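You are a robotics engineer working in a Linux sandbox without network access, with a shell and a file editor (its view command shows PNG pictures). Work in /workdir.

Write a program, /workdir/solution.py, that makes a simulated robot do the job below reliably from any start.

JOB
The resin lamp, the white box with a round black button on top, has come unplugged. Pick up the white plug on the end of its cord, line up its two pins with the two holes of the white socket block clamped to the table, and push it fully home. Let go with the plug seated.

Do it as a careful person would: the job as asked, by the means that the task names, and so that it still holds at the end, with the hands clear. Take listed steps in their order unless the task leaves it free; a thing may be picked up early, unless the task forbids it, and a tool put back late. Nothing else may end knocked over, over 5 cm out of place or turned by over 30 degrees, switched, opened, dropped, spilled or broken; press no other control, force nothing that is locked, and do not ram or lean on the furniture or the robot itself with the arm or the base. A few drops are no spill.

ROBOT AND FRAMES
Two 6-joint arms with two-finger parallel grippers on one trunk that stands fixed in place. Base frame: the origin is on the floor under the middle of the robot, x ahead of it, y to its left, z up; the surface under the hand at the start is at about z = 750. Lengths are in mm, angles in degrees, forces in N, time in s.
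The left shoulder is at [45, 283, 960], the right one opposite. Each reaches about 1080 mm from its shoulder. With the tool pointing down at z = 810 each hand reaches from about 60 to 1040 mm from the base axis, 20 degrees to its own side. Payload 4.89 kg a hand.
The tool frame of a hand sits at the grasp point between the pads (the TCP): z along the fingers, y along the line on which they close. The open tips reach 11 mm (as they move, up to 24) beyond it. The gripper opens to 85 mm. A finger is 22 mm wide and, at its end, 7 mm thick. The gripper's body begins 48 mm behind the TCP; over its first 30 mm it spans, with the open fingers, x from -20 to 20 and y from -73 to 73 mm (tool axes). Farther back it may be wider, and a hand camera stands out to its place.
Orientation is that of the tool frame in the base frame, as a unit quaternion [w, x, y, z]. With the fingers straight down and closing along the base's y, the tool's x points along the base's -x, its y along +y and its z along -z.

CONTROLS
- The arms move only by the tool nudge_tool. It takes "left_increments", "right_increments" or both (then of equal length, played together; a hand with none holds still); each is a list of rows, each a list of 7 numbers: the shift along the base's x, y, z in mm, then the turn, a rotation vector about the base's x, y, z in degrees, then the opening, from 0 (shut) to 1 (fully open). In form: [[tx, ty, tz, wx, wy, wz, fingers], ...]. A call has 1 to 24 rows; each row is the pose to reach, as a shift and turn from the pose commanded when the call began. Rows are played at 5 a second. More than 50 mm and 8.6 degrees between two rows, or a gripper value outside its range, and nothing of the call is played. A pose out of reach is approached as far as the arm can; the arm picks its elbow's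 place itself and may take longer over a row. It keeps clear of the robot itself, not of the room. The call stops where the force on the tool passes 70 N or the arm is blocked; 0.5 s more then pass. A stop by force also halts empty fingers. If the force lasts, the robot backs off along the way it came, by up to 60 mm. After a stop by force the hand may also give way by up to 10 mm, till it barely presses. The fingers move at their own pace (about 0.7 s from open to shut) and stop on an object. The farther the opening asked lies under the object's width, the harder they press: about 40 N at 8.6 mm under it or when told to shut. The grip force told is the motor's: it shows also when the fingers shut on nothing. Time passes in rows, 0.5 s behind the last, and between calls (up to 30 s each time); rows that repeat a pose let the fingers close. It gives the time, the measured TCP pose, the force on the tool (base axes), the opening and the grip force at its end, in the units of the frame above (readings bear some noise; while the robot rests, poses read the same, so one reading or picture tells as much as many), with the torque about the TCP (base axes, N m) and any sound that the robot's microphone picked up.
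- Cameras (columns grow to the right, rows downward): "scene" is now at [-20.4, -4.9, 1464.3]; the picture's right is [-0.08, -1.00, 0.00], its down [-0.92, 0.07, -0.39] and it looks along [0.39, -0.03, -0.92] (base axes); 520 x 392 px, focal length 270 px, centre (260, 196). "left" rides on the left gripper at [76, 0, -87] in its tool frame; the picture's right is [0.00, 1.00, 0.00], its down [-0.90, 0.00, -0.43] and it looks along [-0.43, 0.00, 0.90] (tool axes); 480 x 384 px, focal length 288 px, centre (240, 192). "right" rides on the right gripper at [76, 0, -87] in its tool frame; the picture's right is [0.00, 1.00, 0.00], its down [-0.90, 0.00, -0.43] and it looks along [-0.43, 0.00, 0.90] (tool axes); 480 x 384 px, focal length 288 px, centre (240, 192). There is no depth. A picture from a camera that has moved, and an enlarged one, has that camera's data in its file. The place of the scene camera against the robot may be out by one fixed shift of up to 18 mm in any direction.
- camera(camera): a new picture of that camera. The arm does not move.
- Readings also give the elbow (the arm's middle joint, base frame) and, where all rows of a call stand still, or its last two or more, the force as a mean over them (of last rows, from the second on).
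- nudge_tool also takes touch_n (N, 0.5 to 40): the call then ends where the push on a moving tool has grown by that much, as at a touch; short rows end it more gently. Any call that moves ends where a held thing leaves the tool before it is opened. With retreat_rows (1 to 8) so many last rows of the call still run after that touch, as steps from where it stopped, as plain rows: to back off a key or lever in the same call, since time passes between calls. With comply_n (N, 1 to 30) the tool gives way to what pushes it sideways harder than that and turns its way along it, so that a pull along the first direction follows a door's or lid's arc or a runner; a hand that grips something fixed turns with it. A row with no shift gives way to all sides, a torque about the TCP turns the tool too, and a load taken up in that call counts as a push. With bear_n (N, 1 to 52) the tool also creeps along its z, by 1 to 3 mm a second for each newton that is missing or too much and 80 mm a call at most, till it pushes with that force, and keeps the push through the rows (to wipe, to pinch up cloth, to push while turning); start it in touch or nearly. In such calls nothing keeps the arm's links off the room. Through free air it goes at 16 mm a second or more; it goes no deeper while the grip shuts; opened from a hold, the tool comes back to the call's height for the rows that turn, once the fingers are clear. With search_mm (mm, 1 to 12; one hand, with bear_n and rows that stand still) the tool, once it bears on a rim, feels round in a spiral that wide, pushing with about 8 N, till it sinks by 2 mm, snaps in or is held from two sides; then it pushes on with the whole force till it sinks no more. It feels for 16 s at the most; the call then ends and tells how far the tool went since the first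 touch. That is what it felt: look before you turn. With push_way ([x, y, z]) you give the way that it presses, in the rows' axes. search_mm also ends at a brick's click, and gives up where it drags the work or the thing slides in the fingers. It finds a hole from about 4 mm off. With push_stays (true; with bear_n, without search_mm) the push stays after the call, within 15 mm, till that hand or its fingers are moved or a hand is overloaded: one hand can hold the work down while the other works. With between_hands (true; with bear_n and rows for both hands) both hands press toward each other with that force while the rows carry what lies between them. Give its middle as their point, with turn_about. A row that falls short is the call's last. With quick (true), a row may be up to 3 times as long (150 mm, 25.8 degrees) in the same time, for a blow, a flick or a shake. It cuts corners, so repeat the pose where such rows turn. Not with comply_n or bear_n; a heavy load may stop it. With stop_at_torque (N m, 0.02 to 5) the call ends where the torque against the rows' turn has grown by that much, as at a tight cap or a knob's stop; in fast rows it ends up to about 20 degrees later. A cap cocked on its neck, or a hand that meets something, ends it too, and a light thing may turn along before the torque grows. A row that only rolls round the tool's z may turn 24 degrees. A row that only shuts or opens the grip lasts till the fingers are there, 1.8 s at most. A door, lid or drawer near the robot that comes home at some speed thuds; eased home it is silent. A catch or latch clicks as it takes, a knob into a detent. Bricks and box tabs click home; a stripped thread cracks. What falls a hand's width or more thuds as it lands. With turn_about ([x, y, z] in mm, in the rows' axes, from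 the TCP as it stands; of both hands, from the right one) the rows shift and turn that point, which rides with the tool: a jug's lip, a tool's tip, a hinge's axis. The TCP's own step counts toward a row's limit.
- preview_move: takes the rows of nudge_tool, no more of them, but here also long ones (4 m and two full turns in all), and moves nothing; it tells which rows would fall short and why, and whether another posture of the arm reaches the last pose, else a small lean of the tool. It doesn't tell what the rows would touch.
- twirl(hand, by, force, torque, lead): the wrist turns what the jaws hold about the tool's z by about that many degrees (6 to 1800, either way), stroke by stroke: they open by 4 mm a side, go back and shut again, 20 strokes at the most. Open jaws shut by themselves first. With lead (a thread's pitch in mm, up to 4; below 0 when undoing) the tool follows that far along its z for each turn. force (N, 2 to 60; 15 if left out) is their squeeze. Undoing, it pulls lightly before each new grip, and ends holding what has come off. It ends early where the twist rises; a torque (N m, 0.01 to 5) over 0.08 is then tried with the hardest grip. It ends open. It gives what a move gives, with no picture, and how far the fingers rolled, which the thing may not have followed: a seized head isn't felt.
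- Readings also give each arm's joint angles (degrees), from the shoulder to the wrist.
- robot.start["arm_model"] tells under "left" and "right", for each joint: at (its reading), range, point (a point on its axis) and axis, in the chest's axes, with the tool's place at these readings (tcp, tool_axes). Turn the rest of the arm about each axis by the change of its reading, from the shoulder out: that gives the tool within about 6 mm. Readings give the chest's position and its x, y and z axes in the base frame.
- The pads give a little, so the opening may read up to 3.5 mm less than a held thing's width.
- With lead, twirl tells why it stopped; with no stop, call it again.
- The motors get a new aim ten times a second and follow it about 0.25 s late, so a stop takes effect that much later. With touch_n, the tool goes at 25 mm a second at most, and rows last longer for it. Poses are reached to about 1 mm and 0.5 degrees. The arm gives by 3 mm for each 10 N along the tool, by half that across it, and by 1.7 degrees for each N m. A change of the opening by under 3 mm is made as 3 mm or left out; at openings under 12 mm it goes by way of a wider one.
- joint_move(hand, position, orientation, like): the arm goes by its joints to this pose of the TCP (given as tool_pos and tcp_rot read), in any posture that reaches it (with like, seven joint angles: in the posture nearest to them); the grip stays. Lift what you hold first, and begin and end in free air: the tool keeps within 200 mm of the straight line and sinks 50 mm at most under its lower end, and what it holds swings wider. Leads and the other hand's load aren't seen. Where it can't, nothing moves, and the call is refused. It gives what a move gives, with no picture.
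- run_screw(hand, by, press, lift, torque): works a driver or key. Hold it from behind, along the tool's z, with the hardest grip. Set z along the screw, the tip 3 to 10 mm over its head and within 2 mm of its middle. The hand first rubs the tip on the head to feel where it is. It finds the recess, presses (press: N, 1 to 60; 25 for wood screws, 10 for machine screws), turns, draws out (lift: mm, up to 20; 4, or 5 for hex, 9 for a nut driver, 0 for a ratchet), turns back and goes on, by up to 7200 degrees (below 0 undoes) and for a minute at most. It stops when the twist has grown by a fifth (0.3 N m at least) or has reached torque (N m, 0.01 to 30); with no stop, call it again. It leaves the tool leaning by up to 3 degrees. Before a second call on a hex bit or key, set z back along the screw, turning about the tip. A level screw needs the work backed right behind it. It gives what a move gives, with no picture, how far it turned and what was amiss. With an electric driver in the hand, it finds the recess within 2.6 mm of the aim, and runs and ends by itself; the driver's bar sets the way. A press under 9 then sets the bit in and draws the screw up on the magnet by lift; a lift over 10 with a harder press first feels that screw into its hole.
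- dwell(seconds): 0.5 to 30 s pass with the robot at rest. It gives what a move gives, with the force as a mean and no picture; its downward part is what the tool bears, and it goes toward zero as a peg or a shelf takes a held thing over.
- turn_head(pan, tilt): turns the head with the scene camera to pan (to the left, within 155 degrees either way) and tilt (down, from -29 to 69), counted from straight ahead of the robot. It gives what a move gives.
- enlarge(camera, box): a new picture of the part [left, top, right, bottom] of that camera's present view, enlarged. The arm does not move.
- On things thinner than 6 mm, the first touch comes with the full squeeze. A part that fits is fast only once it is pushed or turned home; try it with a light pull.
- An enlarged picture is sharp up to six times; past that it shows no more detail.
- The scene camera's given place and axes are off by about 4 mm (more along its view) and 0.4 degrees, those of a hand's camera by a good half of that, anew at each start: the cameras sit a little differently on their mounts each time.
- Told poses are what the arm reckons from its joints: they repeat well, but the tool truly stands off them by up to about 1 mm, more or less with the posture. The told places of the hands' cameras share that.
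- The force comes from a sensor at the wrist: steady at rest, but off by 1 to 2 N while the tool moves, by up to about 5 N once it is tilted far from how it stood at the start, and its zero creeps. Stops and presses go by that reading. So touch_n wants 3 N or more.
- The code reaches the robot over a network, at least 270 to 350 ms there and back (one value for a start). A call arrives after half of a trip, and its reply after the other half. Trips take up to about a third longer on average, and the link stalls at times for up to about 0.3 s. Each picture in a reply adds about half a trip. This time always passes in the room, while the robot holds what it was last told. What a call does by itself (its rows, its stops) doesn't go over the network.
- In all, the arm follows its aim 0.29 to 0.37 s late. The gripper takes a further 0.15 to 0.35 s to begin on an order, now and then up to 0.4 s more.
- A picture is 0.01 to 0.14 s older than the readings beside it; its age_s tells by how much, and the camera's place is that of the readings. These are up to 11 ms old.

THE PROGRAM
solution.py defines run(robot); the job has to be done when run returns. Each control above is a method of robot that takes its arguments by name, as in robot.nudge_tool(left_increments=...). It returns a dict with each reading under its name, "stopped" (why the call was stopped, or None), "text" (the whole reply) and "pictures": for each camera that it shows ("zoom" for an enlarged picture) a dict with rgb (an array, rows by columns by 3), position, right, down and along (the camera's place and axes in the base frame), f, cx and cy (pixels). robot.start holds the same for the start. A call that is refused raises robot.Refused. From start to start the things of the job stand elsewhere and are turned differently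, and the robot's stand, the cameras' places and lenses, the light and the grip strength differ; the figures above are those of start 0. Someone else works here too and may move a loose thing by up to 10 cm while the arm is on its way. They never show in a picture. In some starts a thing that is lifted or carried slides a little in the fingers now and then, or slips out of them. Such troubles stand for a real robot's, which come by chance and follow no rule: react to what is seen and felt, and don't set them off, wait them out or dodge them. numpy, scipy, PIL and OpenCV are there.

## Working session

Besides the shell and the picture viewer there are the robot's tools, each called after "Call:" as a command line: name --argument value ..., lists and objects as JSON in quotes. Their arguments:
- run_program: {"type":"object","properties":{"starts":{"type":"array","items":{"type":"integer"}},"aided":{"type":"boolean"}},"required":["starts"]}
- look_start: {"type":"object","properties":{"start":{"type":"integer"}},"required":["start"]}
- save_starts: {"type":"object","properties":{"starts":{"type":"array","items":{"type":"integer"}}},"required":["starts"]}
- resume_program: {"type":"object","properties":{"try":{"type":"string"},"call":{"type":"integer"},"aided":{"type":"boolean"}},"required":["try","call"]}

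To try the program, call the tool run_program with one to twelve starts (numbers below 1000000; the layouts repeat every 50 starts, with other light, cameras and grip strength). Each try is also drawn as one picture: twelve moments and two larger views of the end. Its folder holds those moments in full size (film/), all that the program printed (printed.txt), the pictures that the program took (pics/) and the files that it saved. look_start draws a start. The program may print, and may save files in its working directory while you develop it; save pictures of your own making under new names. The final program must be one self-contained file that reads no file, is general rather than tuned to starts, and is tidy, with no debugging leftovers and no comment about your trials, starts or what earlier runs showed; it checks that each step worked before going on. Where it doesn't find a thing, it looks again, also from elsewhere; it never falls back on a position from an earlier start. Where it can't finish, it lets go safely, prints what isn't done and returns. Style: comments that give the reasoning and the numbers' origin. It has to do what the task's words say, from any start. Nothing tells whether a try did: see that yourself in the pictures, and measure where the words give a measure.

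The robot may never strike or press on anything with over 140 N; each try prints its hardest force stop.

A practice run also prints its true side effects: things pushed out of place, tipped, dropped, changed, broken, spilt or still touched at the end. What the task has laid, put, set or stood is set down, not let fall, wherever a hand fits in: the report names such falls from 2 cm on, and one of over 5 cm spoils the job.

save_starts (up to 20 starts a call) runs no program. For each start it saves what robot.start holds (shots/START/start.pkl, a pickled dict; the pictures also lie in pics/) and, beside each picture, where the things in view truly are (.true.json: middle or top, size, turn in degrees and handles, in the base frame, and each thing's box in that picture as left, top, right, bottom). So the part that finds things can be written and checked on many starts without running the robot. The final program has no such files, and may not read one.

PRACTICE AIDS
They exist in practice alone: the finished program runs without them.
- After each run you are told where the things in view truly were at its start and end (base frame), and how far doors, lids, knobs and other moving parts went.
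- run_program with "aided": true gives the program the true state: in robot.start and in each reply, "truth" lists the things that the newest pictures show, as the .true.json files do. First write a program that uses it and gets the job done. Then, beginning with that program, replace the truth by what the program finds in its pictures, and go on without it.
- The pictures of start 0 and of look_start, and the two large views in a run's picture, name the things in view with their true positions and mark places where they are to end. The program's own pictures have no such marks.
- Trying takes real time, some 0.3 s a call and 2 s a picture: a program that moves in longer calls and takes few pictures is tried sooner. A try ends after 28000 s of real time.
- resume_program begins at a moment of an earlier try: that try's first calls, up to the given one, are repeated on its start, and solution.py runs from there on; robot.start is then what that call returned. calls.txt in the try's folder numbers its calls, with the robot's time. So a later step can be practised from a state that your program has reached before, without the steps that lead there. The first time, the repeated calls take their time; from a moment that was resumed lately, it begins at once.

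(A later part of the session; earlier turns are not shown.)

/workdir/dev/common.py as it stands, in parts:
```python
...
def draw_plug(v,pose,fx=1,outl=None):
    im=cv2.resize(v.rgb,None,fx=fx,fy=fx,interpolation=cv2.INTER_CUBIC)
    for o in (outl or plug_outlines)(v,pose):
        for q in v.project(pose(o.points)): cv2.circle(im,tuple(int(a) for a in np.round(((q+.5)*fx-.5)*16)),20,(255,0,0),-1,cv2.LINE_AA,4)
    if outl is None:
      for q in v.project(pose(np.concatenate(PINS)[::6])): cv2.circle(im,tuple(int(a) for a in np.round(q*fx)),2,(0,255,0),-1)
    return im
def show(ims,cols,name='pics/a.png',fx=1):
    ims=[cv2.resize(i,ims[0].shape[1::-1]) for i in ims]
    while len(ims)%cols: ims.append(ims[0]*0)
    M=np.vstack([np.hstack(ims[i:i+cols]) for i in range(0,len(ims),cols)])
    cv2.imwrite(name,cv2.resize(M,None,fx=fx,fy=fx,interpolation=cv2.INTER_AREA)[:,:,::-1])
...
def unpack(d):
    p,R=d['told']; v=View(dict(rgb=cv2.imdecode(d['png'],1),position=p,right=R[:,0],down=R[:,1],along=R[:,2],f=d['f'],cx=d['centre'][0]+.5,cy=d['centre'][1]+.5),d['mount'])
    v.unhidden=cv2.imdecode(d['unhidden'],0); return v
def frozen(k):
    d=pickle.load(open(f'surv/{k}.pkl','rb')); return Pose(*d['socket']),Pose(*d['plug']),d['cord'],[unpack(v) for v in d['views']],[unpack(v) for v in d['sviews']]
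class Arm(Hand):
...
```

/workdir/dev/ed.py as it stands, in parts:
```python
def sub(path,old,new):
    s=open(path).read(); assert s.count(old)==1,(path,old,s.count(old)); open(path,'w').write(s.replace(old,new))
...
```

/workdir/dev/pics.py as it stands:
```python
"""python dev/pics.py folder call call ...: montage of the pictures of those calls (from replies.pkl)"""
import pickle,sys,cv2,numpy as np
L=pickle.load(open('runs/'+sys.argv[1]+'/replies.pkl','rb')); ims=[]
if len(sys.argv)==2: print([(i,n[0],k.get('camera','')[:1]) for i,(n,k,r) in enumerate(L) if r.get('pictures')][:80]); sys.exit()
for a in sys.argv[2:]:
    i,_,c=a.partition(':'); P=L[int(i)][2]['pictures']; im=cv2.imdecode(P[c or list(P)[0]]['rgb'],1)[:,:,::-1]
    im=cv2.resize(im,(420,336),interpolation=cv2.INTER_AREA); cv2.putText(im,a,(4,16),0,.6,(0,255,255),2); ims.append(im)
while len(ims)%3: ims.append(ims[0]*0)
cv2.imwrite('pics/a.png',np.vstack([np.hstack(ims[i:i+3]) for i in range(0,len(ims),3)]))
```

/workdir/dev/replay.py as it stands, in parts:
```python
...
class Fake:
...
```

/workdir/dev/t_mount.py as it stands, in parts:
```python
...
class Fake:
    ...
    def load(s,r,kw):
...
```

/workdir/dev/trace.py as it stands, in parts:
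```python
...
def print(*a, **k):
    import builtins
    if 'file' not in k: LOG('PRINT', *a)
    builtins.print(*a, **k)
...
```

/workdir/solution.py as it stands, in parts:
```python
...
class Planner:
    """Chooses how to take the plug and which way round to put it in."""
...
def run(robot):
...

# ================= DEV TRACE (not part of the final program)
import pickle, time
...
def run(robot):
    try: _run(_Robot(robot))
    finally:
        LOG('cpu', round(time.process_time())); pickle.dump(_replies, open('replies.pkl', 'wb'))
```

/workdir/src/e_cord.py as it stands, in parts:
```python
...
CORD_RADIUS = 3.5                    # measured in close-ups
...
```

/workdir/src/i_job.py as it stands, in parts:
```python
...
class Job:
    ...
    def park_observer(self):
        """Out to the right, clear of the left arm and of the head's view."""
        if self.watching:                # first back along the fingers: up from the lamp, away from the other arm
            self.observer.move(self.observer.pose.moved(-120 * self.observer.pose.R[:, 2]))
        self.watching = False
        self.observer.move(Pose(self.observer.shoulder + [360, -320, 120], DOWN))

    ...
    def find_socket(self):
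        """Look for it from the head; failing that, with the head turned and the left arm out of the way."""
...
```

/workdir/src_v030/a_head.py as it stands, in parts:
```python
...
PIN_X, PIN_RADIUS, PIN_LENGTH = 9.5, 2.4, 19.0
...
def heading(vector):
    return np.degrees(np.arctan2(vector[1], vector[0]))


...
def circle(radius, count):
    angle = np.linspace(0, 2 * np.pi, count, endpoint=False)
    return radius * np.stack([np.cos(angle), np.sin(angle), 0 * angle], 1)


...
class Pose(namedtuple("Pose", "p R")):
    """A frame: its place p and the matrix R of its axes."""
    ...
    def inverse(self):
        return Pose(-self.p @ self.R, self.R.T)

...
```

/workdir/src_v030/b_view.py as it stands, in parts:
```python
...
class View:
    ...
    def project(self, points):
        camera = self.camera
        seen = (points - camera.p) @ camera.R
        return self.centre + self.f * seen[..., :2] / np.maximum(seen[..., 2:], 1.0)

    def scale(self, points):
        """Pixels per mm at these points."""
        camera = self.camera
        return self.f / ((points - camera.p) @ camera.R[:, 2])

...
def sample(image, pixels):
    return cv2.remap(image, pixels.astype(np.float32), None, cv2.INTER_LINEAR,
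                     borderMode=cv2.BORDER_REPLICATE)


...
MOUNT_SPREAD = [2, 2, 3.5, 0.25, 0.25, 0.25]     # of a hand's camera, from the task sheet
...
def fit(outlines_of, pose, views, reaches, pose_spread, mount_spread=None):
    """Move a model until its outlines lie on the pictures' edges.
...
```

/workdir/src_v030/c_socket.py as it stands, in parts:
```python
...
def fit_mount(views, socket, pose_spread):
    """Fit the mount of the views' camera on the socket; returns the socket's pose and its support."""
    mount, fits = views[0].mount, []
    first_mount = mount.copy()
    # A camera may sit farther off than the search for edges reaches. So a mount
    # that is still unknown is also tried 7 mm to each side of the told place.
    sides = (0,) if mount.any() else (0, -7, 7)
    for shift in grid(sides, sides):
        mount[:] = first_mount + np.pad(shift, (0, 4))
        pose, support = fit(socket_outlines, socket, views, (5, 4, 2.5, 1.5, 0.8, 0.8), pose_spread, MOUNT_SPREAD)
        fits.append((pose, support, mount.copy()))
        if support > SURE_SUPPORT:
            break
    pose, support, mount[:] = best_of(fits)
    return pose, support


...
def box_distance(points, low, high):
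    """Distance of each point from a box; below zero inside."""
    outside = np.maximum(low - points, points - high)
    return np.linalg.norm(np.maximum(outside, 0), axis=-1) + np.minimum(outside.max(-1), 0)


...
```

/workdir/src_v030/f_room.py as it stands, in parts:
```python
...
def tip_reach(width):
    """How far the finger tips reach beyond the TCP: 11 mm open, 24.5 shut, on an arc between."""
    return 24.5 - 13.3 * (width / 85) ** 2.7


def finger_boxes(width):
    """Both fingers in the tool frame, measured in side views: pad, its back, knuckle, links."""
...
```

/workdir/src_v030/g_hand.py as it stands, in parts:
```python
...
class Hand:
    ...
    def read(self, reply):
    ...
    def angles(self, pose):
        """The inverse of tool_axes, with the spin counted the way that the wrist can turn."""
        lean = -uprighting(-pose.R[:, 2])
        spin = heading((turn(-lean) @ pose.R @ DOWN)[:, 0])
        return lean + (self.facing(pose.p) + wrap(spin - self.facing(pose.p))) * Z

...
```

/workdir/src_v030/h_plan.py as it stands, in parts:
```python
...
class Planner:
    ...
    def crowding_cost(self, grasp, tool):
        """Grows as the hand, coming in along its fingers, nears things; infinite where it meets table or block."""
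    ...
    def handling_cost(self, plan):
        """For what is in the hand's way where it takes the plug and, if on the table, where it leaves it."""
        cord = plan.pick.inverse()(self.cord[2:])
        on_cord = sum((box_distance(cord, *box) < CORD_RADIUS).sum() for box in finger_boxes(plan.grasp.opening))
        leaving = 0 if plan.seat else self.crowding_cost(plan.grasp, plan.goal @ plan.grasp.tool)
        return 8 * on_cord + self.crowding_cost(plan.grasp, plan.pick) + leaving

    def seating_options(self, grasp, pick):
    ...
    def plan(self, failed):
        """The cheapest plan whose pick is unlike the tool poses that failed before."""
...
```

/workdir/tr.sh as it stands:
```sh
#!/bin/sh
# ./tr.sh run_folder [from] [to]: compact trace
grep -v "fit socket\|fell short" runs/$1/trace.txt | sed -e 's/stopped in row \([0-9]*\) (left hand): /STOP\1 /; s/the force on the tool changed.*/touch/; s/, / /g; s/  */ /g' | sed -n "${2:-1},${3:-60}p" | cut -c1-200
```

```bash
cd /workdir && grep "socket True" runs/02[3-9]_*/trace.txt runs/03*/trace.txt | grep -E "hd-?(0\.[7-9]|[1-9])" | sed 's/trace.txt: *[0-9.]* socket True//' ; cat > /tmp/t.py <<'EOF'
exec(open('dev/replay.py').read())
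ims=[]
for f in sys.argv[1:]:
    j=Job(Fake('runs/'+f)); keep={}
    _f=fit_mount
    def fit_mount(views,s,sp):
        keep['v']=views; keep['s']=s; return _f(views,s,sp)
    j.park_observer(); j.find_socket(); fit_mount=_f
    print(f,'start hd',heading(keep['s'].R[:,0]),'end',heading(j.socket.R[:,0]))
    p=j.socket
    for k in range(3):
        p,sup=fit(socket_outlines,p,keep['v'],(1.5,.8,.8),[5,5,.8,.01,.01,5],MOUNT_SPREAD); print('  ',p.p,heading(p.R[:,0]),sup,keep['v'][0].mount)
    for v in keep['v']:
        im=draw_plug(v,j.socket,3,socket_outlines); c=(v.project(j.socket.p)*3).astype(int); ims.append(im[c[1]-170:c[1]+170,c[0]-170:c[0]+170])
show(ims,4)
EOF
python /tmp/t.py 031_start37035 029_start4339
```

```text
runs/023_start105/ [304.9 110.2 792.6] hd1.5 z[0. 0.] mount [ 1.   2.2 -4.2 -0.2  0.1  0. ]
runs/024_start210/ [305.5  59.2 793. ] hd2.2 z[0. 0.] mount [ 1.3 -0.7  0.4  0.1  0.1  0. ]
runs/024_start218/ [254.2 109.9 792.8] hd-1.0 z[ 0. -0.] mount [-0.5  2.3  1.9 -0.1 -0.  -0.1]
runs/025_start207/ [304.7  10.2 792.9] hd-2.0 z[-0. -0.] mount [-1.1 -0.5 -0.5 -0.  -0.1  0. ]
runs/028_start42/ [304.6 109.4 793. ] hd-2.0 z[0. 0.] mount [ 2.1 -0.8 -3.3 -0.   0.1  0. ]
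runs/029_start12128/ [305.3  59.6 792.8] hd-1.3 z[0. 0.] mount [ 0.4 -1.6 -5.7  0.1  0.  -0. ]
runs/029_start3235/ [305.5 110.7 792.8] hd-0.9 z[ 0. -0.] mount [ 0.3  1.1 -2.8  0.1 -0.  -0.1]
runs/029_start4339/ [354.5 111.8 792.8] hd-2.0 z[ 0. -0.] mount [-0.1 -0.7 -3.3  0.   0.   0.1]
runs/030_start20001/ [304.2  59.6 792.7] hd-0.9 z[0. 0.] mount [ 0.4  2.  -3.7 -0.1 -0.  -0. ]
runs/030_start23008/ [304.2 110.4 792.9] hd-0.7 z[0. 0.] mount [-0.9 -1.2 -3.  -0.1 -0.1  0. ]
runs/031_start37035/ [304.7 108.7 792.9] hd-2.3 z[0. 0.] mount [-2.5 -0.7 -3.2 -0.1  0.   0.1]
031_start37035 start hd 0.0 end -2.342306147282537
   [304.72 108.74 792.84] -2.39363086130451 0.8461538553237915 [-2.98 -1.01 -3.17 -0.15  0.14  0.09]
   [304.72 108.74 792.83] -2.3976632958845947 0.8461538553237915 [-3.36 -1.26 -3.14 -0.2   0.22  0.12]
   [304.71 108.74 792.8 ] -2.3957651170453143 0.8461538553237915 [-3.62 -1.43 -3.12 -0.24  0.28  0.13]
029_start4339 start hd 0.0 end -1.9910080185845558
   [354.52 111.81 792.81] -2.064716721035275 0.8629807829856873 [-0.16 -0.86 -3.31 -0.03  0.02  0.1 ]
   [354.52 111.81 792.77] -2.104853600698256 0.8629807829856873 [-0.22 -1.02 -3.28 -0.06  0.02  0.15]
   [354.52 111.8  792.73] -2.1645976876354456 0.8605769276618958 [-0.26 -1.17 -3.26 -0.09  0.02  0.2 ]
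```

View /workdir/pics/a.png

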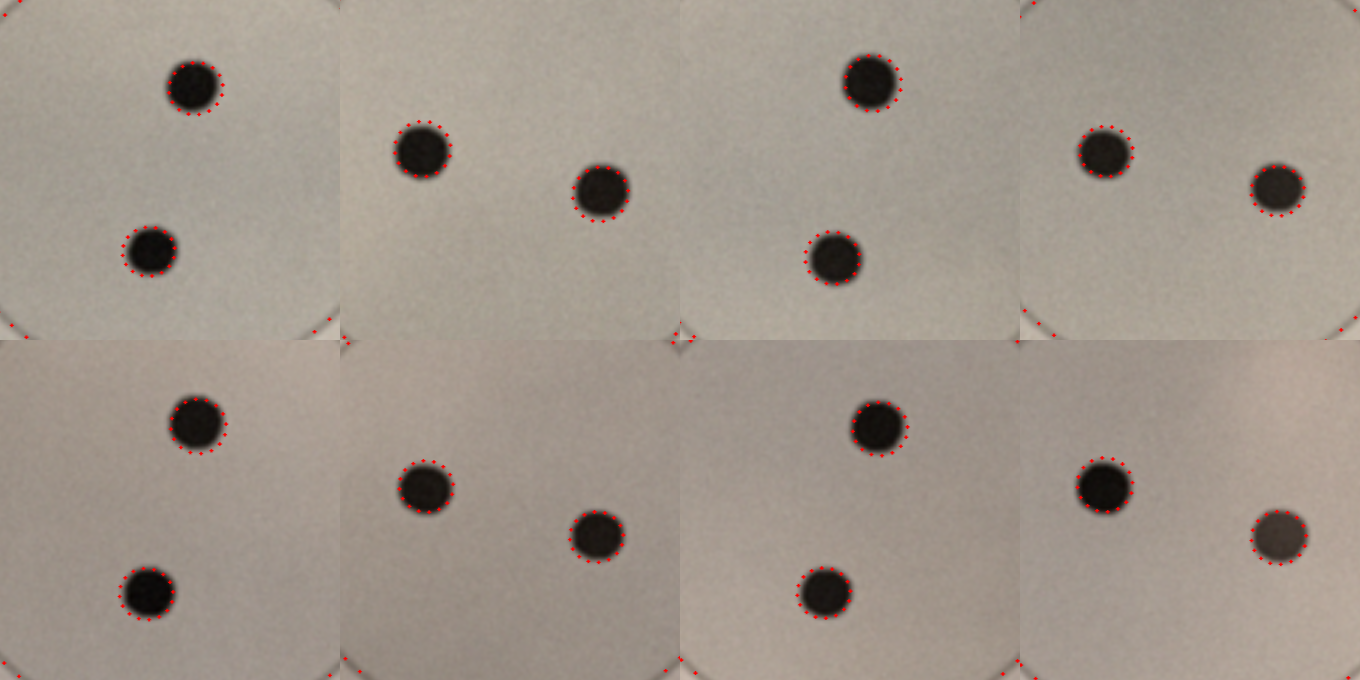

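```bash
cd /workdir && cat > dev/t_holes.py <<'EOF'
exec(open('dev/replay.py').read())
_f=fit_mount
for f in sys.argv[1:]:
    j=Job(Fake(f)); keep={}
    def fit_mount(views,s,sp):
        keep['v']=views; keep['s']=s; return _f(views,s,sp)
    j.park_observer(); j.find_socket(); S=j.socket; R={'log':[],'lin':[]}
    for v in keep['v']:
        for s in (1,-1):
            r=np.arange(1.5,4.6,.05); pts=S(circle(1,32)[:,None]*r[:,None]+s*PIN_X*Y)
            L=sample(v.log,v.project(pts))
            for k,P in (('log',L.mean(2)),('lin',np.exp(L).mean(2))):
                g=ndimage.gaussian_filter1d(P,3,axis=1,order=1); R[k].append(r[g.argmax(1)].mean())
    print(f,'hd %.1f'%heading(S.R[:,0]),'log %.2f lin %.2f'%(np.mean(R['log']),np.mean(R['lin'])),'px/mm %.1f'%keep['v'][0].scale(S.p),flush=True)
    pickle.dump(dict(start=tuple(keep['s']),socket=tuple(S),views=[dict(png=cv2.imencode('.png',v.rgb)[1],told=tuple(v.told),mount=v.mount.copy(),f=v.f,centre=v.centre,unhidden=cv2.imencode('.png',v.unhidden)[1]) for v in keep['v']]),open('surv/h%s.pkl'%f.split('start')[1],'wb'))
EOF
export OMP_NUM_THREADS=1; ls -d runs/02[4589]_* runs/03[01]_* | xargs -n 25 -P 2 python dev/t_holes.py 2>&1 | sort -k5,5n | awk 'NR<=14 || NR%4==0'
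```

```text
runs/031_start37035 hd -2.3 log 2.55 lin 2.78 px/mm 3.1
runs/024_start210 hd 2.2 log 2.56 lin 2.79 px/mm 3.2
runs/029_start4339 hd -2.0 log 2.58 lin 2.80 px/mm 3.2
runs/025_start207 hd -2.0 log 2.59 lin 2.81 px/mm 3.2
runs/028_start42 hd -2.0 log 2.59 lin 2.81 px/mm 3.1
runs/029_start12128 hd -1.3 log 2.59 lin 2.81 px/mm 3.1
runs/024_start218 hd -1.0 log 2.61 lin 2.77 px/mm 3.2
runs/029_start3235 hd -0.9 log 2.62 lin 2.83 px/mm 3.2
runs/030_start20001 hd -0.9 log 2.62 lin 2.84 px/mm 3.1
runs/024_start205 hd -0.2 log 2.63 lin 2.84 px/mm 3.1
runs/029_start9848 hd 0.1 log 2.64 lin 2.85 px/mm 3.2
runs/030_start23008 hd -0.7 log 2.66 lin 2.86 px/mm 3.2
runs/031_start35008 hd -0.2 log 2.67 lin 2.87 px/mm 3.0
runs/029_start6543 hd 0.2 log 2.74 lin 2.92 px/mm 3.2
runs/025_start224 hd -0.3 log 2.75 lin 2.91 px/mm 3.3
runs/025_start319 hd -0.1 log 2.76 lin 2.95 px/mm 3.1
runs/030_start30020 hd -0.0 log 2.78 lin 2.95 px/mm 3.1
runs/031_start38040 hd -0.2 log 2.80 lin 2.96 px/mm 3.2
runs/031_start33062 hd 0.0 log 2.82 lin 2.97 px/mm 3.2
runs/029_start7644 hd 0.1 log 2.84 lin 3.00 px/mm 3.2
runs/031_start32012 hd -0.0 log 2.85 lin 3.00 px/mm 3.2
runs/030_start25012 hd -0.1 log 2.86 lin 3.01 px/mm 3.1
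runs/028_start90 hd 0.4 log 2.89 lin 3.04 px/mm 3.1
```

```bash
cd /workdir && cat > dev/t_holes2.py <<'EOF'
exec(open('dev/common.py').read())
D=[pickle.load(open(f,'rb')) for f in sorted(glob.glob('surv/h*.pkl'))]
sets=[]
for d in D:
    vs=[unpack(v) for v in d['views']]; m=np.zeros(6)
    for v in vs: v.mount=m
    sets.append((Pose(*d['start']),vs,m))
for rad,reaches in ((2.86,(.8,.8)),(2.72,(.8,.8)),(2.72,(1.2,1.2)),(2.72,(1.5,)),(2.7,(1.5,))):
    HOLE_RADIUS=rad; out=[]
    for s,vs,m in sets:
        m[:]=0; p,sup=fit(socket_outlines,s,vs,(5,4,2.5,1.5)+reaches,[5,5,.8,.01,.01,5],MOUNT_SPREAD)
        out.append((heading(p.R[:,0]),sup,*((p.p[:2]-[5,10]+25)%50-25)))
    o=np.array(out); o=o[o[:,1]>.6]
    print(rad,reaches,len(o),'yaw rms %.2f max %.2f'%(np.sqrt((o[:,0]**2).mean()),abs(o[:,0]).max()),'sup min %.2f mean %.2f'%(o[:,1].min(),o[:,1].mean()),'xy sd',o[:,2:].std(0))
EOF
python dev/t_holes2.py; grep -n "HOLE_RADIUS" src/*.py; cat src/d_plug.py
```

```text
2.86 (0.8, 0.8) 49 yaw rms 0.76 max 2.34 sup min 0.85 mean 0.97 xy sd [0.5  0.55]
2.72 (0.8, 0.8) 49 yaw rms 0.22 max 0.57 sup min 0.90 mean 0.99 xy sd [0.5  0.55]
2.72 (1.2, 1.2) 49 yaw rms 0.20 max 0.48 sup min 0.91 mean 0.99 xy sd [0.5  0.55]
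2.72 (1.5,) 49 yaw rms 0.19 max 0.52 sup min 0.91 mean 0.99 xy sd [0.5  0.55]
2.7 (1.5,) 49 yaw rms 0.19 max 0.51 sup min 0.91 mean 1.00 xy sd [0.5  0.55]
src/a_head.py:34:RING_RADIUS, HOLE_RADIUS = 24.85, 2.86
src/c_socket.py:8:                         (circle(HOLE_RADIUS, 16) + PIN_X * Y, False),
src/c_socket.py:9:                         (circle(HOLE_RADIUS, 16) - PIN_X * Y, False)):

# ---------------------------------------------------------------- the plug

EDGE_DIRECTIONS = 12                 # 15 degrees apart, as are the turns of the rough search


def plug_outlines(view, pose, parts=(BODY_POINTS, SLEEVE_POINTS)):
    """The silhouettes of the plug's parts, less where they overlap."""
    found = [outline_of(view, pose, cloud, 1.5 * view.scale(pose.p)) for cloud in parts]
    return [visible_part(view, pose, outline, [polygon for other, polygon in found if other is not outline])
            for outline, _ in found]


def body_outline(view, pose):
    return plug_outlines(view, pose, [BODY_POINTS])


def whole_outlines(view, pose):
    """Sleeve, body and pins. Pins that point toward the camera show against the body too."""
    found = plug_outlines(view, pose, [SLEEVE_POINTS, BODY_POINTS, *PINS])
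    if pose.inverse()(view.camera.p)[2] < -BODY[2]:
        found[2:] = plug_outlines(view, pose, PINS)
    return found


def held_outlines(view, pose):
    """Body and pins only: a finger may hide the sleeve."""
    return whole_outlines(view, pose)[1:]


def plug_candidates(view, socket):
    """White lumps of the plug's size in a wide picture from above, likeliest first."""
    step, reach = 3.0, 420.0         # the cord, about 300 mm long, starts 180 mm from the socket
    white, shown, points = view.hide(socket, SOCKET_BOXES).plan(whiteness(view), socket.p - 15 * Z, reach, step)
    white = white * shown
    # The body is 17 mm in radius and has table round it at twice that. Only the darker
    # half of those surroundings counts, since the lamp may be close by.
    radius = np.hypot(*np.mgrid[-12:13, -12:13]) * step
    around = ndimage.percentile_filter(white, 55, footprint=np.abs(radius - 34) < step / 2)
    score = disc_mean(white, 0, 17 / step) - around - 0.5 * disc_mean(white, 28 / step, 40 / step)
    score[np.linalg.norm(points - socket.p, axis=2) > reach] = 0
    return [points[i] for i in peaks(score, 19, 8) if score[i] > 0.1]


def edge_maps(view, pixel):
    """For each edge direction, a map (one cell to pixel pixels) of how clear an edge lies nearby."""
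    gx, gy = (cv2.Sobel(view.log, cv2.CV_32F, *order) / 4 for order in ((1, 0), (0, 1)))
    size = tuple((view.size / pixel).astype(int))
    spread = cv2.getStructuringElement(cv2.MORPH_ELLIPSE, (2 * int(pixel) + 1,) * 2)
    maps = []
    for cos, sin, _ in circle(1, 2 * EDGE_DIRECTIONS)[:EDGE_DIRECTIONS]:
        across = np.linalg.norm(cos * gx + sin * gy, axis=2)
        along = np.linalg.norm(cos * gy - sin * gx, axis=2)
        strength = np.maximum(across - 2 * along - 2 * view.grain, 0).astype(np.float32)
        clear = cv2.dilate(strength / (strength + 12 * view.grain), spread)
        small = cv2.GaussianBlur(cv2.resize(clear, size, interpolation=cv2.INTER_AREA), (0, 0), 1.0)
        maps.append(np.pad(small, 1))
    return np.array(maps)


def body_edges(view, centre, turns):
    """For each of many turns of the body: points on the six straight edges of its silhouette.

    Returns their pixels relative to the centre's, their direction's number and their weight.
    """
    eye = (view.camera.p - centre) @ turns
    inner, along = BODY - ROUNDING, np.linspace(-0.9, 0.9, 4)
    points = []
    for axis, side in itertools.product(np.eye(3), (-1, 1)):
        touch = 0
        for _ in range(3):           # where the plane through the eye touches the rounded edge
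            normal = side * unit(np.cross(axis, eye - touch))
            touch = np.sign(normal) * inner + ROUNDING * normal
        points.append(touch[:, None] + along[:, None] * inner * axis)
    pixels = view.project(np.einsum("nij,enkj->neki", turns, np.array(points)) + centre)
    side = pixels[:, :, -1] - pixels[:, :, 0]
    direction = np.round(np.arctan2(-side[..., 0], side[..., 1]) / np.pi * EDGE_DIRECTIONS).astype(int)
    length = np.linalg.norm(side, axis=2)
    return ((pixels - view.project(centre)).reshape(len(turns), -1, 2),
            np.repeat(direction % EDGE_DIRECTIONS, len(along), 1),
            np.repeat(length / length.sum(1, keepdims=True), len(along), 1) / len(along))


def rough_poses(views, centres, turns, count):
    """Of all these places and turns of the body, the few distinct ones that match the edges best."""
    middle = centres.mean(0)
    score = np.zeros((len(centres), len(turns)))
    for view in views:
        pixel = 1.2 * view.scale(middle)
        maps = edge_maps(view, pixel)
        offsets, direction, weight = body_edges(view, middle, turns)
        for row, centre in zip(score, centres):
            at = (view.project(centre) + offsets * (view.scale(centre) / view.scale(middle))) / pixel + 1
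            u, v = (np.clip(at[..., k].astype(int), 0, maps.shape[2 - k] - 1) for k in (0, 1))
            row += (maps[direction, v, u] * weight).sum(1)
    found = []
    for index in np.argsort(-score, axis=None)[:600]:
        i, j = np.unravel_index(index, score.shape)
        # The bare body looks the same after a half turn about any of its axes.
        if all(np.linalg.norm(centres[i] - pose.p) > 5 or np.abs((turns[j] * pose.R).sum(0)).min() < 0.95
               for pose in found):
            found.append(Pose(centres[i], turns[j]))
            if len(found) == count:
                break
    return found


@functools.lru_cache(maxsize=None)
def all_turns(step):
    """The body's turns, about step degrees apart, without those that look alike."""
    turns = []
    for tilt in np.arange(0, 90.1, step):
        for way in circle(tilt, max(1, round(360 * np.sin(np.radians(tilt)) / step))):
            turns += [turn(way) @ turn(spin * Z) for spin in np.arange(0, 180, step)]
    return np.array(turns)


def by_whiteness(views, centres):
    """These places, first those where the body's core is white, and its surroundings least so, in all views."""
    score = 0
    for view in views:
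        shrink = 1.5 * view.scale(centres.mean(0))
        white = cv2.resize(whiteness(view), None, fx=1 / shrink, fy=1 / shrink, interpolation=cv2.INTER_AREA)
        lump = disc_mean(white, 0, 19 / 1.5) - 0.7 * disc_mean(white, 25 / 1.5, 31 / 1.5)
        score = score + ndimage.map_coordinates(lump, (view.project(centres) / shrink).T[::-1], order=1)
    return centres[np.argsort(-score)]


def find_body(views, centres):
    """The body's pose at one of these places, and its support."""
    centres = by_whiteness(views, centres)
    # Whiteness is a quick guide on the table, but none where the plug lies on something white.
    for part in (centres[:250], centres[:3000]):
        body, support = best_of(fit(body_outline, pose, views, (4, 3, 2, 1.5, 0.8), FREE)
                                for pose in rough_poses(views, part, all_turns(15), 5))
        if support > SURE_SUPPORT:
            break
    return body, support


def find_plug(views, guess, table_z):
    """The plug's pose from close pictures taken from several sides, and its support."""
    line = np.arange(-20, 21, 2.5)
    body, _ = find_body(views, guess + grid(line, line, np.arange(-28, 29, 4)))
    # Sleeve and pins tell the body's four look-alike turns apart; and the pins cannot be under the table.
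    poses = [body] + [body @ Pose(np.zeros(3), turn(180 * axis)) for axis in (X, Y, Z)]
    poses = [pose for pose in poses if pose(PLUG_POINTS)[:, 2].min() > table_z - 5] or poses
    plug, _ = best_of(fit(whole_outlines, pose, views, (0.8, 0.6), FREE) for pose in poses)
    # Each view is judged by itself, as the arm's error of up to a millimetre differs between them.
    arm_error = [0.7, 0.7, 0.7, 0.5, 0.5, 0.5]
    return plug, np.mean([fit(plug_outlines, plug, [view], (1.2, 0.8, 0.6), arm_error)[1] for view in views])


def find_held_plug(views, expected, axes):
    """The pose of a plug that may have slid or turned in the fingers, and its support; axes are the tool's."""
    def fitted(guess):
        return fit(held_outlines, guess, views, (4, 3, 2, 1.2, 0.8), [3, 3, 3, 6, 6, 6])

    nearby = fitted(expected)
    if nearby[1] > SURE_SUPPORT:
        return nearby
    # Flat pads let it shift only along their faces, and turn only about the line between them.
    line = np.arange(-14, 15, 2)
    slid = [expected.moved(axes @ shift) for shift in grid(line[1::3], (0,), line[1::3])]
    turned = rough_poses(views, expected.p + grid(line, (0,), line) @ axes.T,
                         turn(grid(np.arange(-72, 73, 6)) * axes[:, 1]) @ expected.R, 4)
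    jumps = [found for found in map(fitted, slid + turned) if found[1] > GOOD_SUPPORT]
    # In a single view the body pitched one way looks much like the body pitched the other way.
    # So the farther off a fit lies, the better it has to be: by 0.05 for 10 mm, 0.1 for 40 degrees.
    doubt = 0.005, 0.0025 / len(views)
    return max([nearby, *jumps], key=lambda found: found[1] - np.dot(doubt, found[0].gap(expected)))
```

```bash
cd /workdir && python dev/pics.py 031_start37035 297 298 302 303 307 308 318 321 323 325 327 331
```

```text
(no output)
```

View /workdir/pics/a.png

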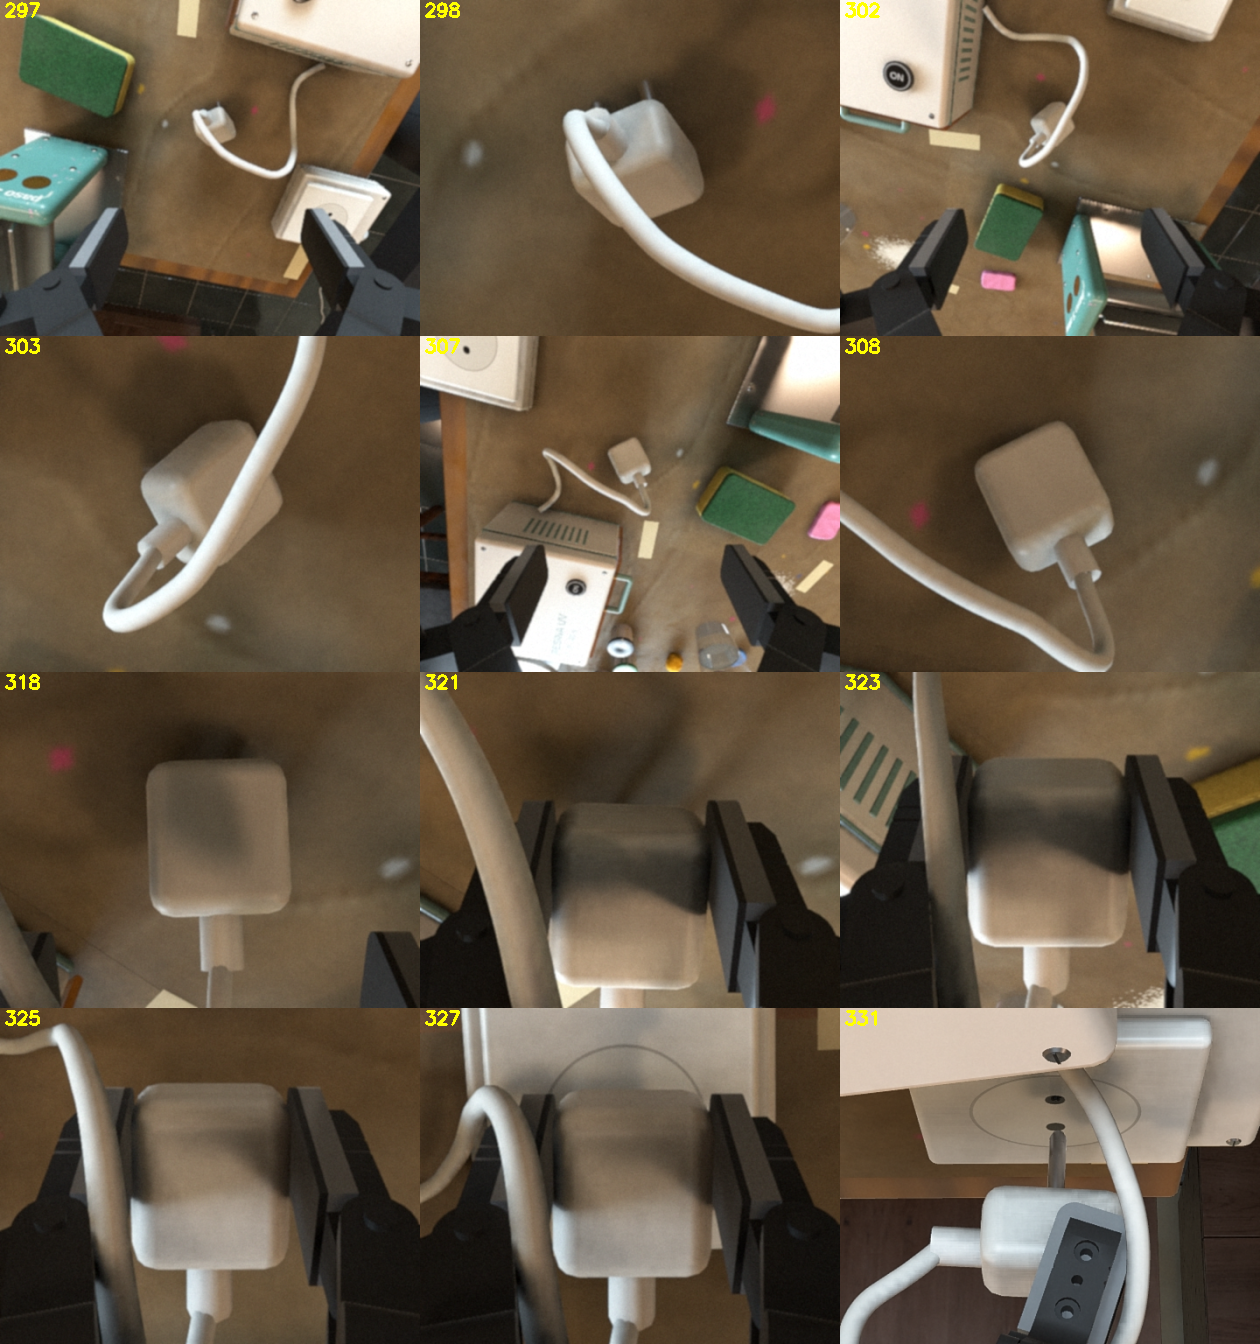

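```bash
cd /workdir && cat > dev/freeze_all.py <<'EOF'
"""python dev/freeze_all.py runs/NNN_startK: keeps every survey of the try (replayed through its own solution.py) in surv/aK_n.pkl"""
import sys,pickle
f=sys.argv[1]
src=open(f+'/solution.py').read().split('# ================= DEV TRACE')[0]
exec(src)
exec(open('dev/replay.py').read().replace("exec(open('dev/common.py').read())",""))
def pack(v): return dict(png=cv2.imencode('.png',v.rgb)[1],told=tuple(v.told),mount=v.mount.copy(),f=v.f,centre=v.centre,unhidden=cv2.imencode('.png',v.unhidden)[1])
_i=Planner.__init__; n=[0]
def init(s,hand,socket,plug,views,sv):
    _i(s,hand,socket,plug,views,sv); n[0]+=1
    pickle.dump(dict(socket=tuple(socket),plug=tuple(plug),cord=s.cord,views=[pack(v) for v in views],sviews=[pack(v) for v in sv]),open('surv/a%s_%d.pkl'%(f.split('start')[1],n[0]),'wb'))
Planner.__init__=init
try: run(Fake(f))
except End: print('diverged')
print(f,n)
EOF
export OMP_NUM_THREADS=1; echo runs/031_start37035 runs/030_start25012 runs/031_start32012 runs/031_start34112 runs/031_start33062 runs/030_start23008 | xargs -n 1 -P 2 python dev/freeze_all.py 2>&1 | grep -v "Starting\|home"; for s in 32012 33062 34112; do echo == $s; ./tr.sh 031_start$s 3 40 | grep -v "fit plug\|look\| 6.0}" | sed '/PRINT/q' | sed 's/ T \[[^]]*\]//' | head -17; done
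```

```text
runs/030_start25012 [6]
runs/031_start32012 [2]
runs/031_start34112 [2]
runs/031_start33062 [1]
runs/030_start23008 [2]
runs/031_start37035 [5]
== 32012
 57.8 find_plug [444.3 71. 783.1] [443.1 71.3 781.1] hd-103.3 z[-1.5 -1.9] 0.91
 57.8 plan caught True 120 bulge 13 w 36.0 58.0 cost 0.0 8.0 tips [ 0. 0. -6.] pick [ 1.9 -1.5 -13.3] place [ -0. 0. -180.] cord 0 True
 82.5 #44 l 1 {} [442.7 70.1 800.6] F [1.6 1.3 4.0] w 39.6 40.1 
 82.5 grip 0.92 slid [ 2.2 -3.2 -1.9] [ 3. -0.3 0.2] tips [ 87.7 -39.5 -42.6] tilt [-5. -1.7] hd -103.3 
 85.2 #46 l 6 {'touch_n': 14} [442.9 82.2 812.0] F [-3.0 -1.2 -3.9] w 39.6 40.0 STOP3 touch
 85.2 grip 0.89 slid [ 2.9 -2.7 -1.5] [3.3 0.4 0.3] tips [ 87.5 -28.5 -30.7] tilt [-4.3 -1.5] hd -102.7 
 87.4 #48 l 5 {'touch_n': 14} [442.9 84.5 814.3] F [-4.3 -2.2 -5.1] w 39.6 39.5 STOP2 touch
 87.4 grip 0.89 slid [ 2.3 -2.7 -1.4] [3.3 0.5 0.3] tips [ 86.9 -26.1 -28.3] tilt [-3.5 -1. ] hd -102.4 
 89.6 #50 l 5 {'touch_n': 20} [440.0 81.1 818.0] F [-2.6 -1.5 -4.9] w 39.6 39.8 STOP3 touch
 89.6 grip 0.92 slid [ 2.5 -2.9 -1.8] [3.6 0.4 0.2] tips [ 83.1 -29.9 -24.9] tilt [-3. 0.2] hd -110.7 
 91.8 #52 l 5 {'touch_n': 20} [437.1 78.2 820.4] F [-3.6 -1.6 -4.5] w 39.6 40.0 STOP3 touch
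 91.8 grip 0.92 slid [ 2.3 -2.9 -1.9] [3.7 0.2 0.4] tips [ 78.9 -33.2 -22.5] tilt [-1.6 1.6] hd -119.1 
 91.8 PRINT Starting over: the cord or something else held the plug back.
== 33062
 58.4 find_plug [444.4 71.7 783.1] [443.4 72. 780.9] hd-103.3 z[-2.4 -1.4] 0.91
 58.4 plan caught True 120 bulge 11 w 36.0 58.0 cost 7.0 0.0 tips [ 0. 7. -6.] pick [ 1.4 -2.4 -13.3] place [ 0. 0. -180.] cord 0 True
 84.6 #44 l 1 {} [450.0 69.9 799.7] F [-0.3 0.2 3.1] w 37.2 37.7 
 84.6 grip 0.94 slid [-0.7 -1.8 -0.2] [3.5 2.9 0.5] tips [ 89.9 -35.2 -41.3] tilt [-5.8 -4.2] hd -102.6 
 88.6 #46 l 5 {'touch_n': 14} [463.9 99.9 846.5] F [-0.1 -0.7 -3.2] w 36.5 37.6 
 88.6 grip 0.98 slid [-0.4 -1.7 -0.3] [3.3 1.6 0.6] tips [103.9 -6.4 5.2] tilt [-5.6 -2.6] hd -102.5 
 95.1 #48 l 22 {'touch_n': 14} [373.4 99.5 846.9] F [-1.0 -1.1 -3.0] w 36.5 37.6 
 96.7 #49 l 3 {'touch_n': 14} [372.0 111.0 847.1] F [-1.2 -1.2 -2.8] w 36.5 38.1 
 96.7 grip 1.0 slid [-0.1 -2. -1.5] [5.9 0.2 1.1] tips [25.3 1.3 5.3] tilt [ 2.6 -1.2] hd 90.7 
 104.3 grip 0.89 slid [-0.2 -2.1 -1.9] [10.3 0.4 1.3] tips [23.1 1.1 5.1] tilt [ 6.9 -1. ] hd 90.9 side
 107.7 #55 l 3 {'touch_n': 14} [342.6 110.2 844.3] F [0.3 -0.6 -2.9] w 36.5 37.9 
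 107.7 grip 0.73 slid [ 1.1 -1.7 -1.7] [14.5 -1.6 -0.2] tips [-2.8 1.8 3.7] tilt [ 3.9 -2.3] hd 88.7 side
 110.8 #58 l 2 {'touch_n': 14} [342.0 110.7 843.8] F [0.1 -1.7 -3.9] w 36.5 37.9 
 110.8 grip 0.83 slid [ 0.4 -1.7 -2.1] [ 9.6 -0.1 0.8] tips [ 2.5 -1. 3.6] tilt [-4.7 1.7] hd 90.8 side
 113.8 #61 l 2 {'touch_n': 14} [344.0 110.1 846.1] F [-0.4 -0.6 -3.1] w 36.5 37.6 
 113.8 grip 0.93 slid [ 0.3 -1.7 -2.3] [9.9 0.2 0.6] tips [ 0.6 -0.5 4.7] tilt [0. 0.3] hd 89.9 side
 117.4 #64 l 10 {'touch_n': 7} [343.0 110.0 836.9] F [-0.9 -0.2 -0.6] w 36.5 37.5 STOP8 touch
== 34112
 57.4 find_plug [446. 72.7 783.1] [443.6 72.4 781.3] hd-103.1 z[-1.9 -2.9] 0.91
 57.4 plan caught True 114 bulge 15 w 36.0 58.0 cost 15.0 0.0 tips [ 0. 0. -1.] pick [ 2.9 -1.9 -13.1] place [ -0. -0. -180.] cord 0 True
 82.0 #44 l 1 {} [441.5 70.8 805.2] F [1.0 0.3 1.6] w 40.0 34.0 
 82.0 grip 0.93 slid [ 2.1 -1.5 -0.5] [ 2.7 0.1 -0.1] tips [ 87.4 -39.1 -41.6] tilt [-5. -2.6] hd -103.1 
 84.7 #46 l 6 {'touch_n': 14} [443.1 83.1 818.5] F [-1.9 -1.8 -3.0] w 40.0 33.5 STOP3 touch
 84.7 grip 0.95 slid [ 2.5 -1.5 -0.7] [3.7 0.1 0.3] tips [ 88.3 -28.3 -28.4] tilt [-4.6 -1.4] hd -102.4 
 86.9 #48 l 4 {'touch_n': 14} [442.0 87.4 821.2] F [-1.1 -1.4 -3.1] w 40.0 34.4 STOP2 touch
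 86.9 grip 0.92 slid [ 2.5 -1.3 -0.5] [3.6 0.3 0.3] tips [ 86.3 -24.7 -25.5] tilt [-3.5 -0.8] hd -102.0 
 89.1 #50 l 5 {'touch_n': 20} [439.6 83.0 825.3] F [-1.6 -2.0 -4.4] w 40.0 33.4 STOP3 touch
 89.1 grip 0.93 slid [ 2.1 -1.7 -0.4] [3.6 0.1 0.2] tips [ 82.2 -29.7 -21.3] tilt [-2.1 1.1] hd -111.7 
 91.3 #52 l 7 {'touch_n': 20} [436.5 77.8 827.5] F [-3.0 -1.6 -4.3] w 40.0 34.2 STOP4 touch
 91.3 grip 0.93 slid [ 2.2 -1.6 -0.8] [ 3.9 -0. 0.2] tips [ 77.8 -35.5 -19.5] tilt [-1. 2.7] hd -125.2 
 91.3 PRINT Starting over: the cord or something else held the plug back.
```

```bash
cd /workdir && export OMP_NUM_THREADS=1 && (ls surv | grep -E "^[sa]?[0-9_]+.pkl" | sed 's/.pkl//' | xargs -n 40 -P 2 python dev/t_plan.py 2>&1 | sed 's/ t [0-9. ]*$//' | sort > /tmp/plan_old.txt) && python - <<'EOF'
exec(open('dev/ed.py').read())
sub('src/a_head.py',"RING_RADIUS, HOLE_RADIUS = 24.85, 2.86\n","RING_RADIUS = 24.85\nHOLE_RADIUS = 2.72                   # as it shows: from 2.55 in a blurred picture to 2.9 in a sharp one\n")
sub('src/c_socket.py',"""        pose, support = fit(socket_outlines, socket, views, (5, 4, 2.5, 1.5, 0.8, 0.8), pose_spread, MOUNT_SPREAD)
""","""        # A finer last round would cling to one side of holes that show smaller than they are.
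        pose, support = fit(socket_outlines, socket, views, (5, 4, 2.5, 1.5, 1.2, 1.2), pose_spread, MOUNT_SPREAD)
""")
sub('src/h_plan.py',"""        on_cord = sum((box_distance(cord, *box) < CORD_RADIUS).sum() for box in finger_boxes(plan.grasp.opening))
        leaving = 0 if plan.seat else self.crowding_cost(plan.grasp, plan.goal @ plan.grasp.tool)
        return 8 * on_cord + self.crowding_cost(plan.grasp, plan.pick) + leaving
""","""        opening = plan.grasp.opening
        # Cord that a finger meets is pushed aside. Cord between the fingers is pinched, or gets hooked round one.
        jaws = (-11, -opening / 2, -97), (11, opening / 2, tip_reach(plan.grasp.width))
        on_cord = sum(cost * (box_distance(cord, *box) < CORD_RADIUS).sum()
                      for cost, box in ((25, jaws), *((8, box) for box in finger_boxes(opening))))
        leaving = 0 if plan.seat else self.crowding_cost(plan.grasp, plan.goal @ plan.grasp.tool)
        return on_cord + self.crowding_cost(plan.grasp, plan.pick) + leaving
""")
EOF
(ls surv | grep -E "^[sa]?[0-9_]+.pkl" | sed 's/.pkl//' | xargs -n 40 -P 2 python dev/t_plan.py 2>&1 | sed 's/ t [0-9. ]*$//' | sort > /tmp/plan_new.txt); diff /tmp/plan_old.txt /tmp/plan_new.txt | grep "^[<>]" | sed 's/  */ /g; s/\. / /g; s/\.\]/]/g' | sort -k2,2 -s | cut -c1-150; echo; grep -h -A1 "fit plug" runs/02[2-9]*/trace.txt runs/03*/trace.txt >/dev/null; python - <<'EOF'
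import glob,re
o=[]
for f in sorted(glob.glob('runs/02[2-9]*/trace.txt')+glob.glob('runs/03*/trace.txt')):
    w=None
    for l in open(f):
        m=re.search(r'plan caught.* w (\d+)\.0',l)
        if m: w=float(m[1])
        m=re.search(r'l 1 \{\}.* w ([\d.]+) ([\d.]+)',l)
        if m and w: o.append((round(float(m[1])-w,1),f.split('/')[1])); w=None
o.sort(); print(len(o),o[:4],o[-12:])
EOF
```

```text
< 12 [ 88 -39 -12] hd -103 [-2 -2] C w 36.0 58.0 cost 7 0 tips [ 0 7 -6] pick [ 2 -2 -13] place [ 0 -0 -180] cord 0 True
> 12 [ 88 -39 -12] hd -103 [-2 -2] C w 40.0 48.0 cost 20 14 tips [17 0 -6] pick [ 2 -2 -103] place [ 0 -0 90] cord 0 True
< a25012_1 [ 88 -39 -12] hd -104 [-1 -3] C w 36.0 58.0 cost 7 8 tips [ 0 7 -6] pick [ 3 -1 -14] place [ 0 0 -180] cord 0 True
> a25012_1 [ 88 -39 -12] hd -104 [-1 -3] C w 40.0 48.0 cost 20 22 tips [17 0 -6] pick [ 3 -1 76] place [ 0 0 -90] cord 0 True
< a32012_1 [ 88 -39 -12] hd -103 [-1 -2] C w 36.0 58.0 cost 0 8 tips [ 0 0 -6] pick [ 2 -1 -13] place [ -0 0 -180] cord 0 True
> a32012_1 [ 88 -39 -12] hd -103 [-1 -2] C w 40.0 48.0 cost 20 13 tips [17 0 -6] pick [ 2 -1 77] place [ -0 0 -90] cord 0 True
< a33062_1 [ 88 -39 -12] hd -103 [-2 -1] C w 36.0 58.0 cost 7 0 tips [ 0 7 -6] pick [ 1 -2 -13] place [ 0 0 -180] cord 0 True
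> a33062_1 [ 88 -39 -12] hd -103 [-2 -1] C w 40.0 48.0 cost 20 14 tips [17 0 -6] pick [ 1 -2 -103] place [ 0 0 90] cord 0 True
< a34112_1 [ 88 -39 -12] hd -103 [-2 -3] C w 36.0 58.0 cost 15 0 tips [ 0 0 -1] pick [ 3 -2 -13] place [ -0 -0 -180] cord 0 True
> a34112_1 [ 88 -39 -12] hd -103 [-2 -3] C w 40.0 48.0 cost 20 14 tips [17 0 -6] pick [ 3 -2 77] place [ -0 -0 -90] cord 0 True
< a37035_3 [163 -70 -17] hd 39 [-13 35] F w 36.0 58.0 cost 4 88 tips [ 0 2 -6] pick [-23 0 -48] place [ 1 20 -2] cord -2 True
> a37035_3 [163 -70 -17] hd 39 [-13 35] F w 36.0 50.0 cost 8 88 tips [ 0 2 -6] pick [-23 0 -48] place [ 1 20 -2] cord -2 True
< a37035_4 [163 -69 -18] hd 35 [-16 34] F w 36.0 58.0 cost 6 80 tips [ 0 3 -5] pick [-14 1 -54] place [ 1 30 -2] cord -2 True
> a37035_4 [163 -69 -18] hd 35 [-16 34] F w 36.0 58.0 cost 0 96 tips [ 0 0 -6] pick [-37 -17 -51] place [-0 0 -2] cord -2 True
< a37035_5 [163 -66 -18] hd 40 [-20 33] F w 36.0 58.0 cost 6 72 tips [ 0 3 -5] pick [-14 -1 -49] place [ 1 30 -2] cord -2 True
> a37035_5 [163 -66 -18] hd 40 [-20 33] F w 36.0 58.0 cost 4 80 tips [ 0 2 -6] pick [-21 -8 -49] place [ 1 20 -2] cord -2 True
< s25012 [ 88 -39 -12] hd -104 [-1 -3] C w 36.0 58.0 cost 7 8 tips [ 0 7 -6] pick [ 3 -1 -14] place [ 0 0 -180] cord 0 True
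> s25012 [ 88 -39 -12] hd -104 [-1 -3] C w 40.0 48.0 cost 20 22 tips [17 0 -6] pick [ 3 -1 76] place [ 0 0 -90] cord 0 True

94 [(-0.1, '022_start5'), (-0.1, '023_start110'), (-0.1, '023_start118'), (-0.1, '024_start210')] [(0.1, '030_start31023'), (0.3, '023_start105'), (0.3, '023_start124'), (0.3, '030_start21003'), (0.3, '030_start22005'), (0.3, '030_start25012'), (0.3, '030_start25012'), (0.4, '024_start205'), (0.8, '031_start37035'), (1.2, '031_start33062'), (3.6, '031_start32012'), (4.0, '031_start34112')]
```

```bash
cd /workdir && cat > /tmp/t.py <<'EOF'
exec(open('dev/common.py').read())
for k in ('a37035_5','a37035_3','a37035_2'):
    S,plug,cord,views,sv=frozen(k); P=Planner(Arm(),S,plug,views,sv); p=P.plan([])
    print(k,P.hand.angles(p.pick).round(),p.grasp.opening,' '.join(str(q).replace(' ','') for q in p.pick.inverse()(P.cord[:32:2]).round().astype(int).tolist()))
    print('   world',' '.join(str(q).replace(' ','') for q in (P.cord[::4]-plug.p).round().astype(int).tolist()))
EOF
python /tmp/t.py
```

```text
a37035_5 [-21.  -8. -49.] 58.0 [-31,0,4] [-41,-3,-3] [-47,-3,-14] [-50,-4,-25] [-52,-8,-36] [-50,-10,-47] [-43,-14,-57] [-36,-20,-63] [-27,-26,-68] [-17,-32,-70] [-6,-39,-70] [4,-44,-67] [13,-48,-61] [21,-55,-56] [27,-60,-46] [31,-63,-36]
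   world [18,-17,24] [23,-23,46] [20,-22,69] [7,-12,86] [-14,-5,91] [-37,2,88] [-55,7,74] [-71,3,57] [-78,-3,35] [-83,-13,14] [-78,-30,-1] [-72,-53,-7] [-77,-76,-10]
a37035_3 [-23.   0. -48.] 50.0 [-31,0,4] [-36,-1,-7] [-43,-6,-16] [-46,-8,-27] [-45,-12,-39] [-40,-16,-49] [-33,-22,-56] [-23,-26,-61] [-12,-32,-63] [-2,-37,-62] [8,-42,-58] [18,-48,-55] [27,-54,-49] [35,-58,-42] [40,-60,-31] [45,-64,-21]
   world [21,-16,22] [24,-19,45] [21,-16,68] [6,-6,83] [-15,4,85] [-37,10,78] [-58,12,67] [-72,10,48] [-82,2,29] [-83,-10,8] [-77,-31,-2] [-72,-53,-9] [-80,-74,-14]
a37035_2 [-24.  -1. -45.] 58.0 [-31,0,4] [-36,-1,-7] [-43,-6,-16] [-46,-10,-27] [-48,-13,-38] [-45,-16,-49] [-38,-21,-56] [-27,-25,-60] [-17,-31,-63] [-8,-38,-65] [2,-45,-65] [12,-50,-61] [22,-54,-55] [30,-59,-48] [37,-62,-39] [41,-62,-27]
   world [22,-15,22] [25,-18,45] [24,-17,68] [10,-9,84] [-12,1,87] [-35,5,86] [-55,8,74] [-71,6,57] [-78,-1,35] [-80,-13,15] [-74,-31,1] [-70,-52,-9] [-77,-74,-10]
```

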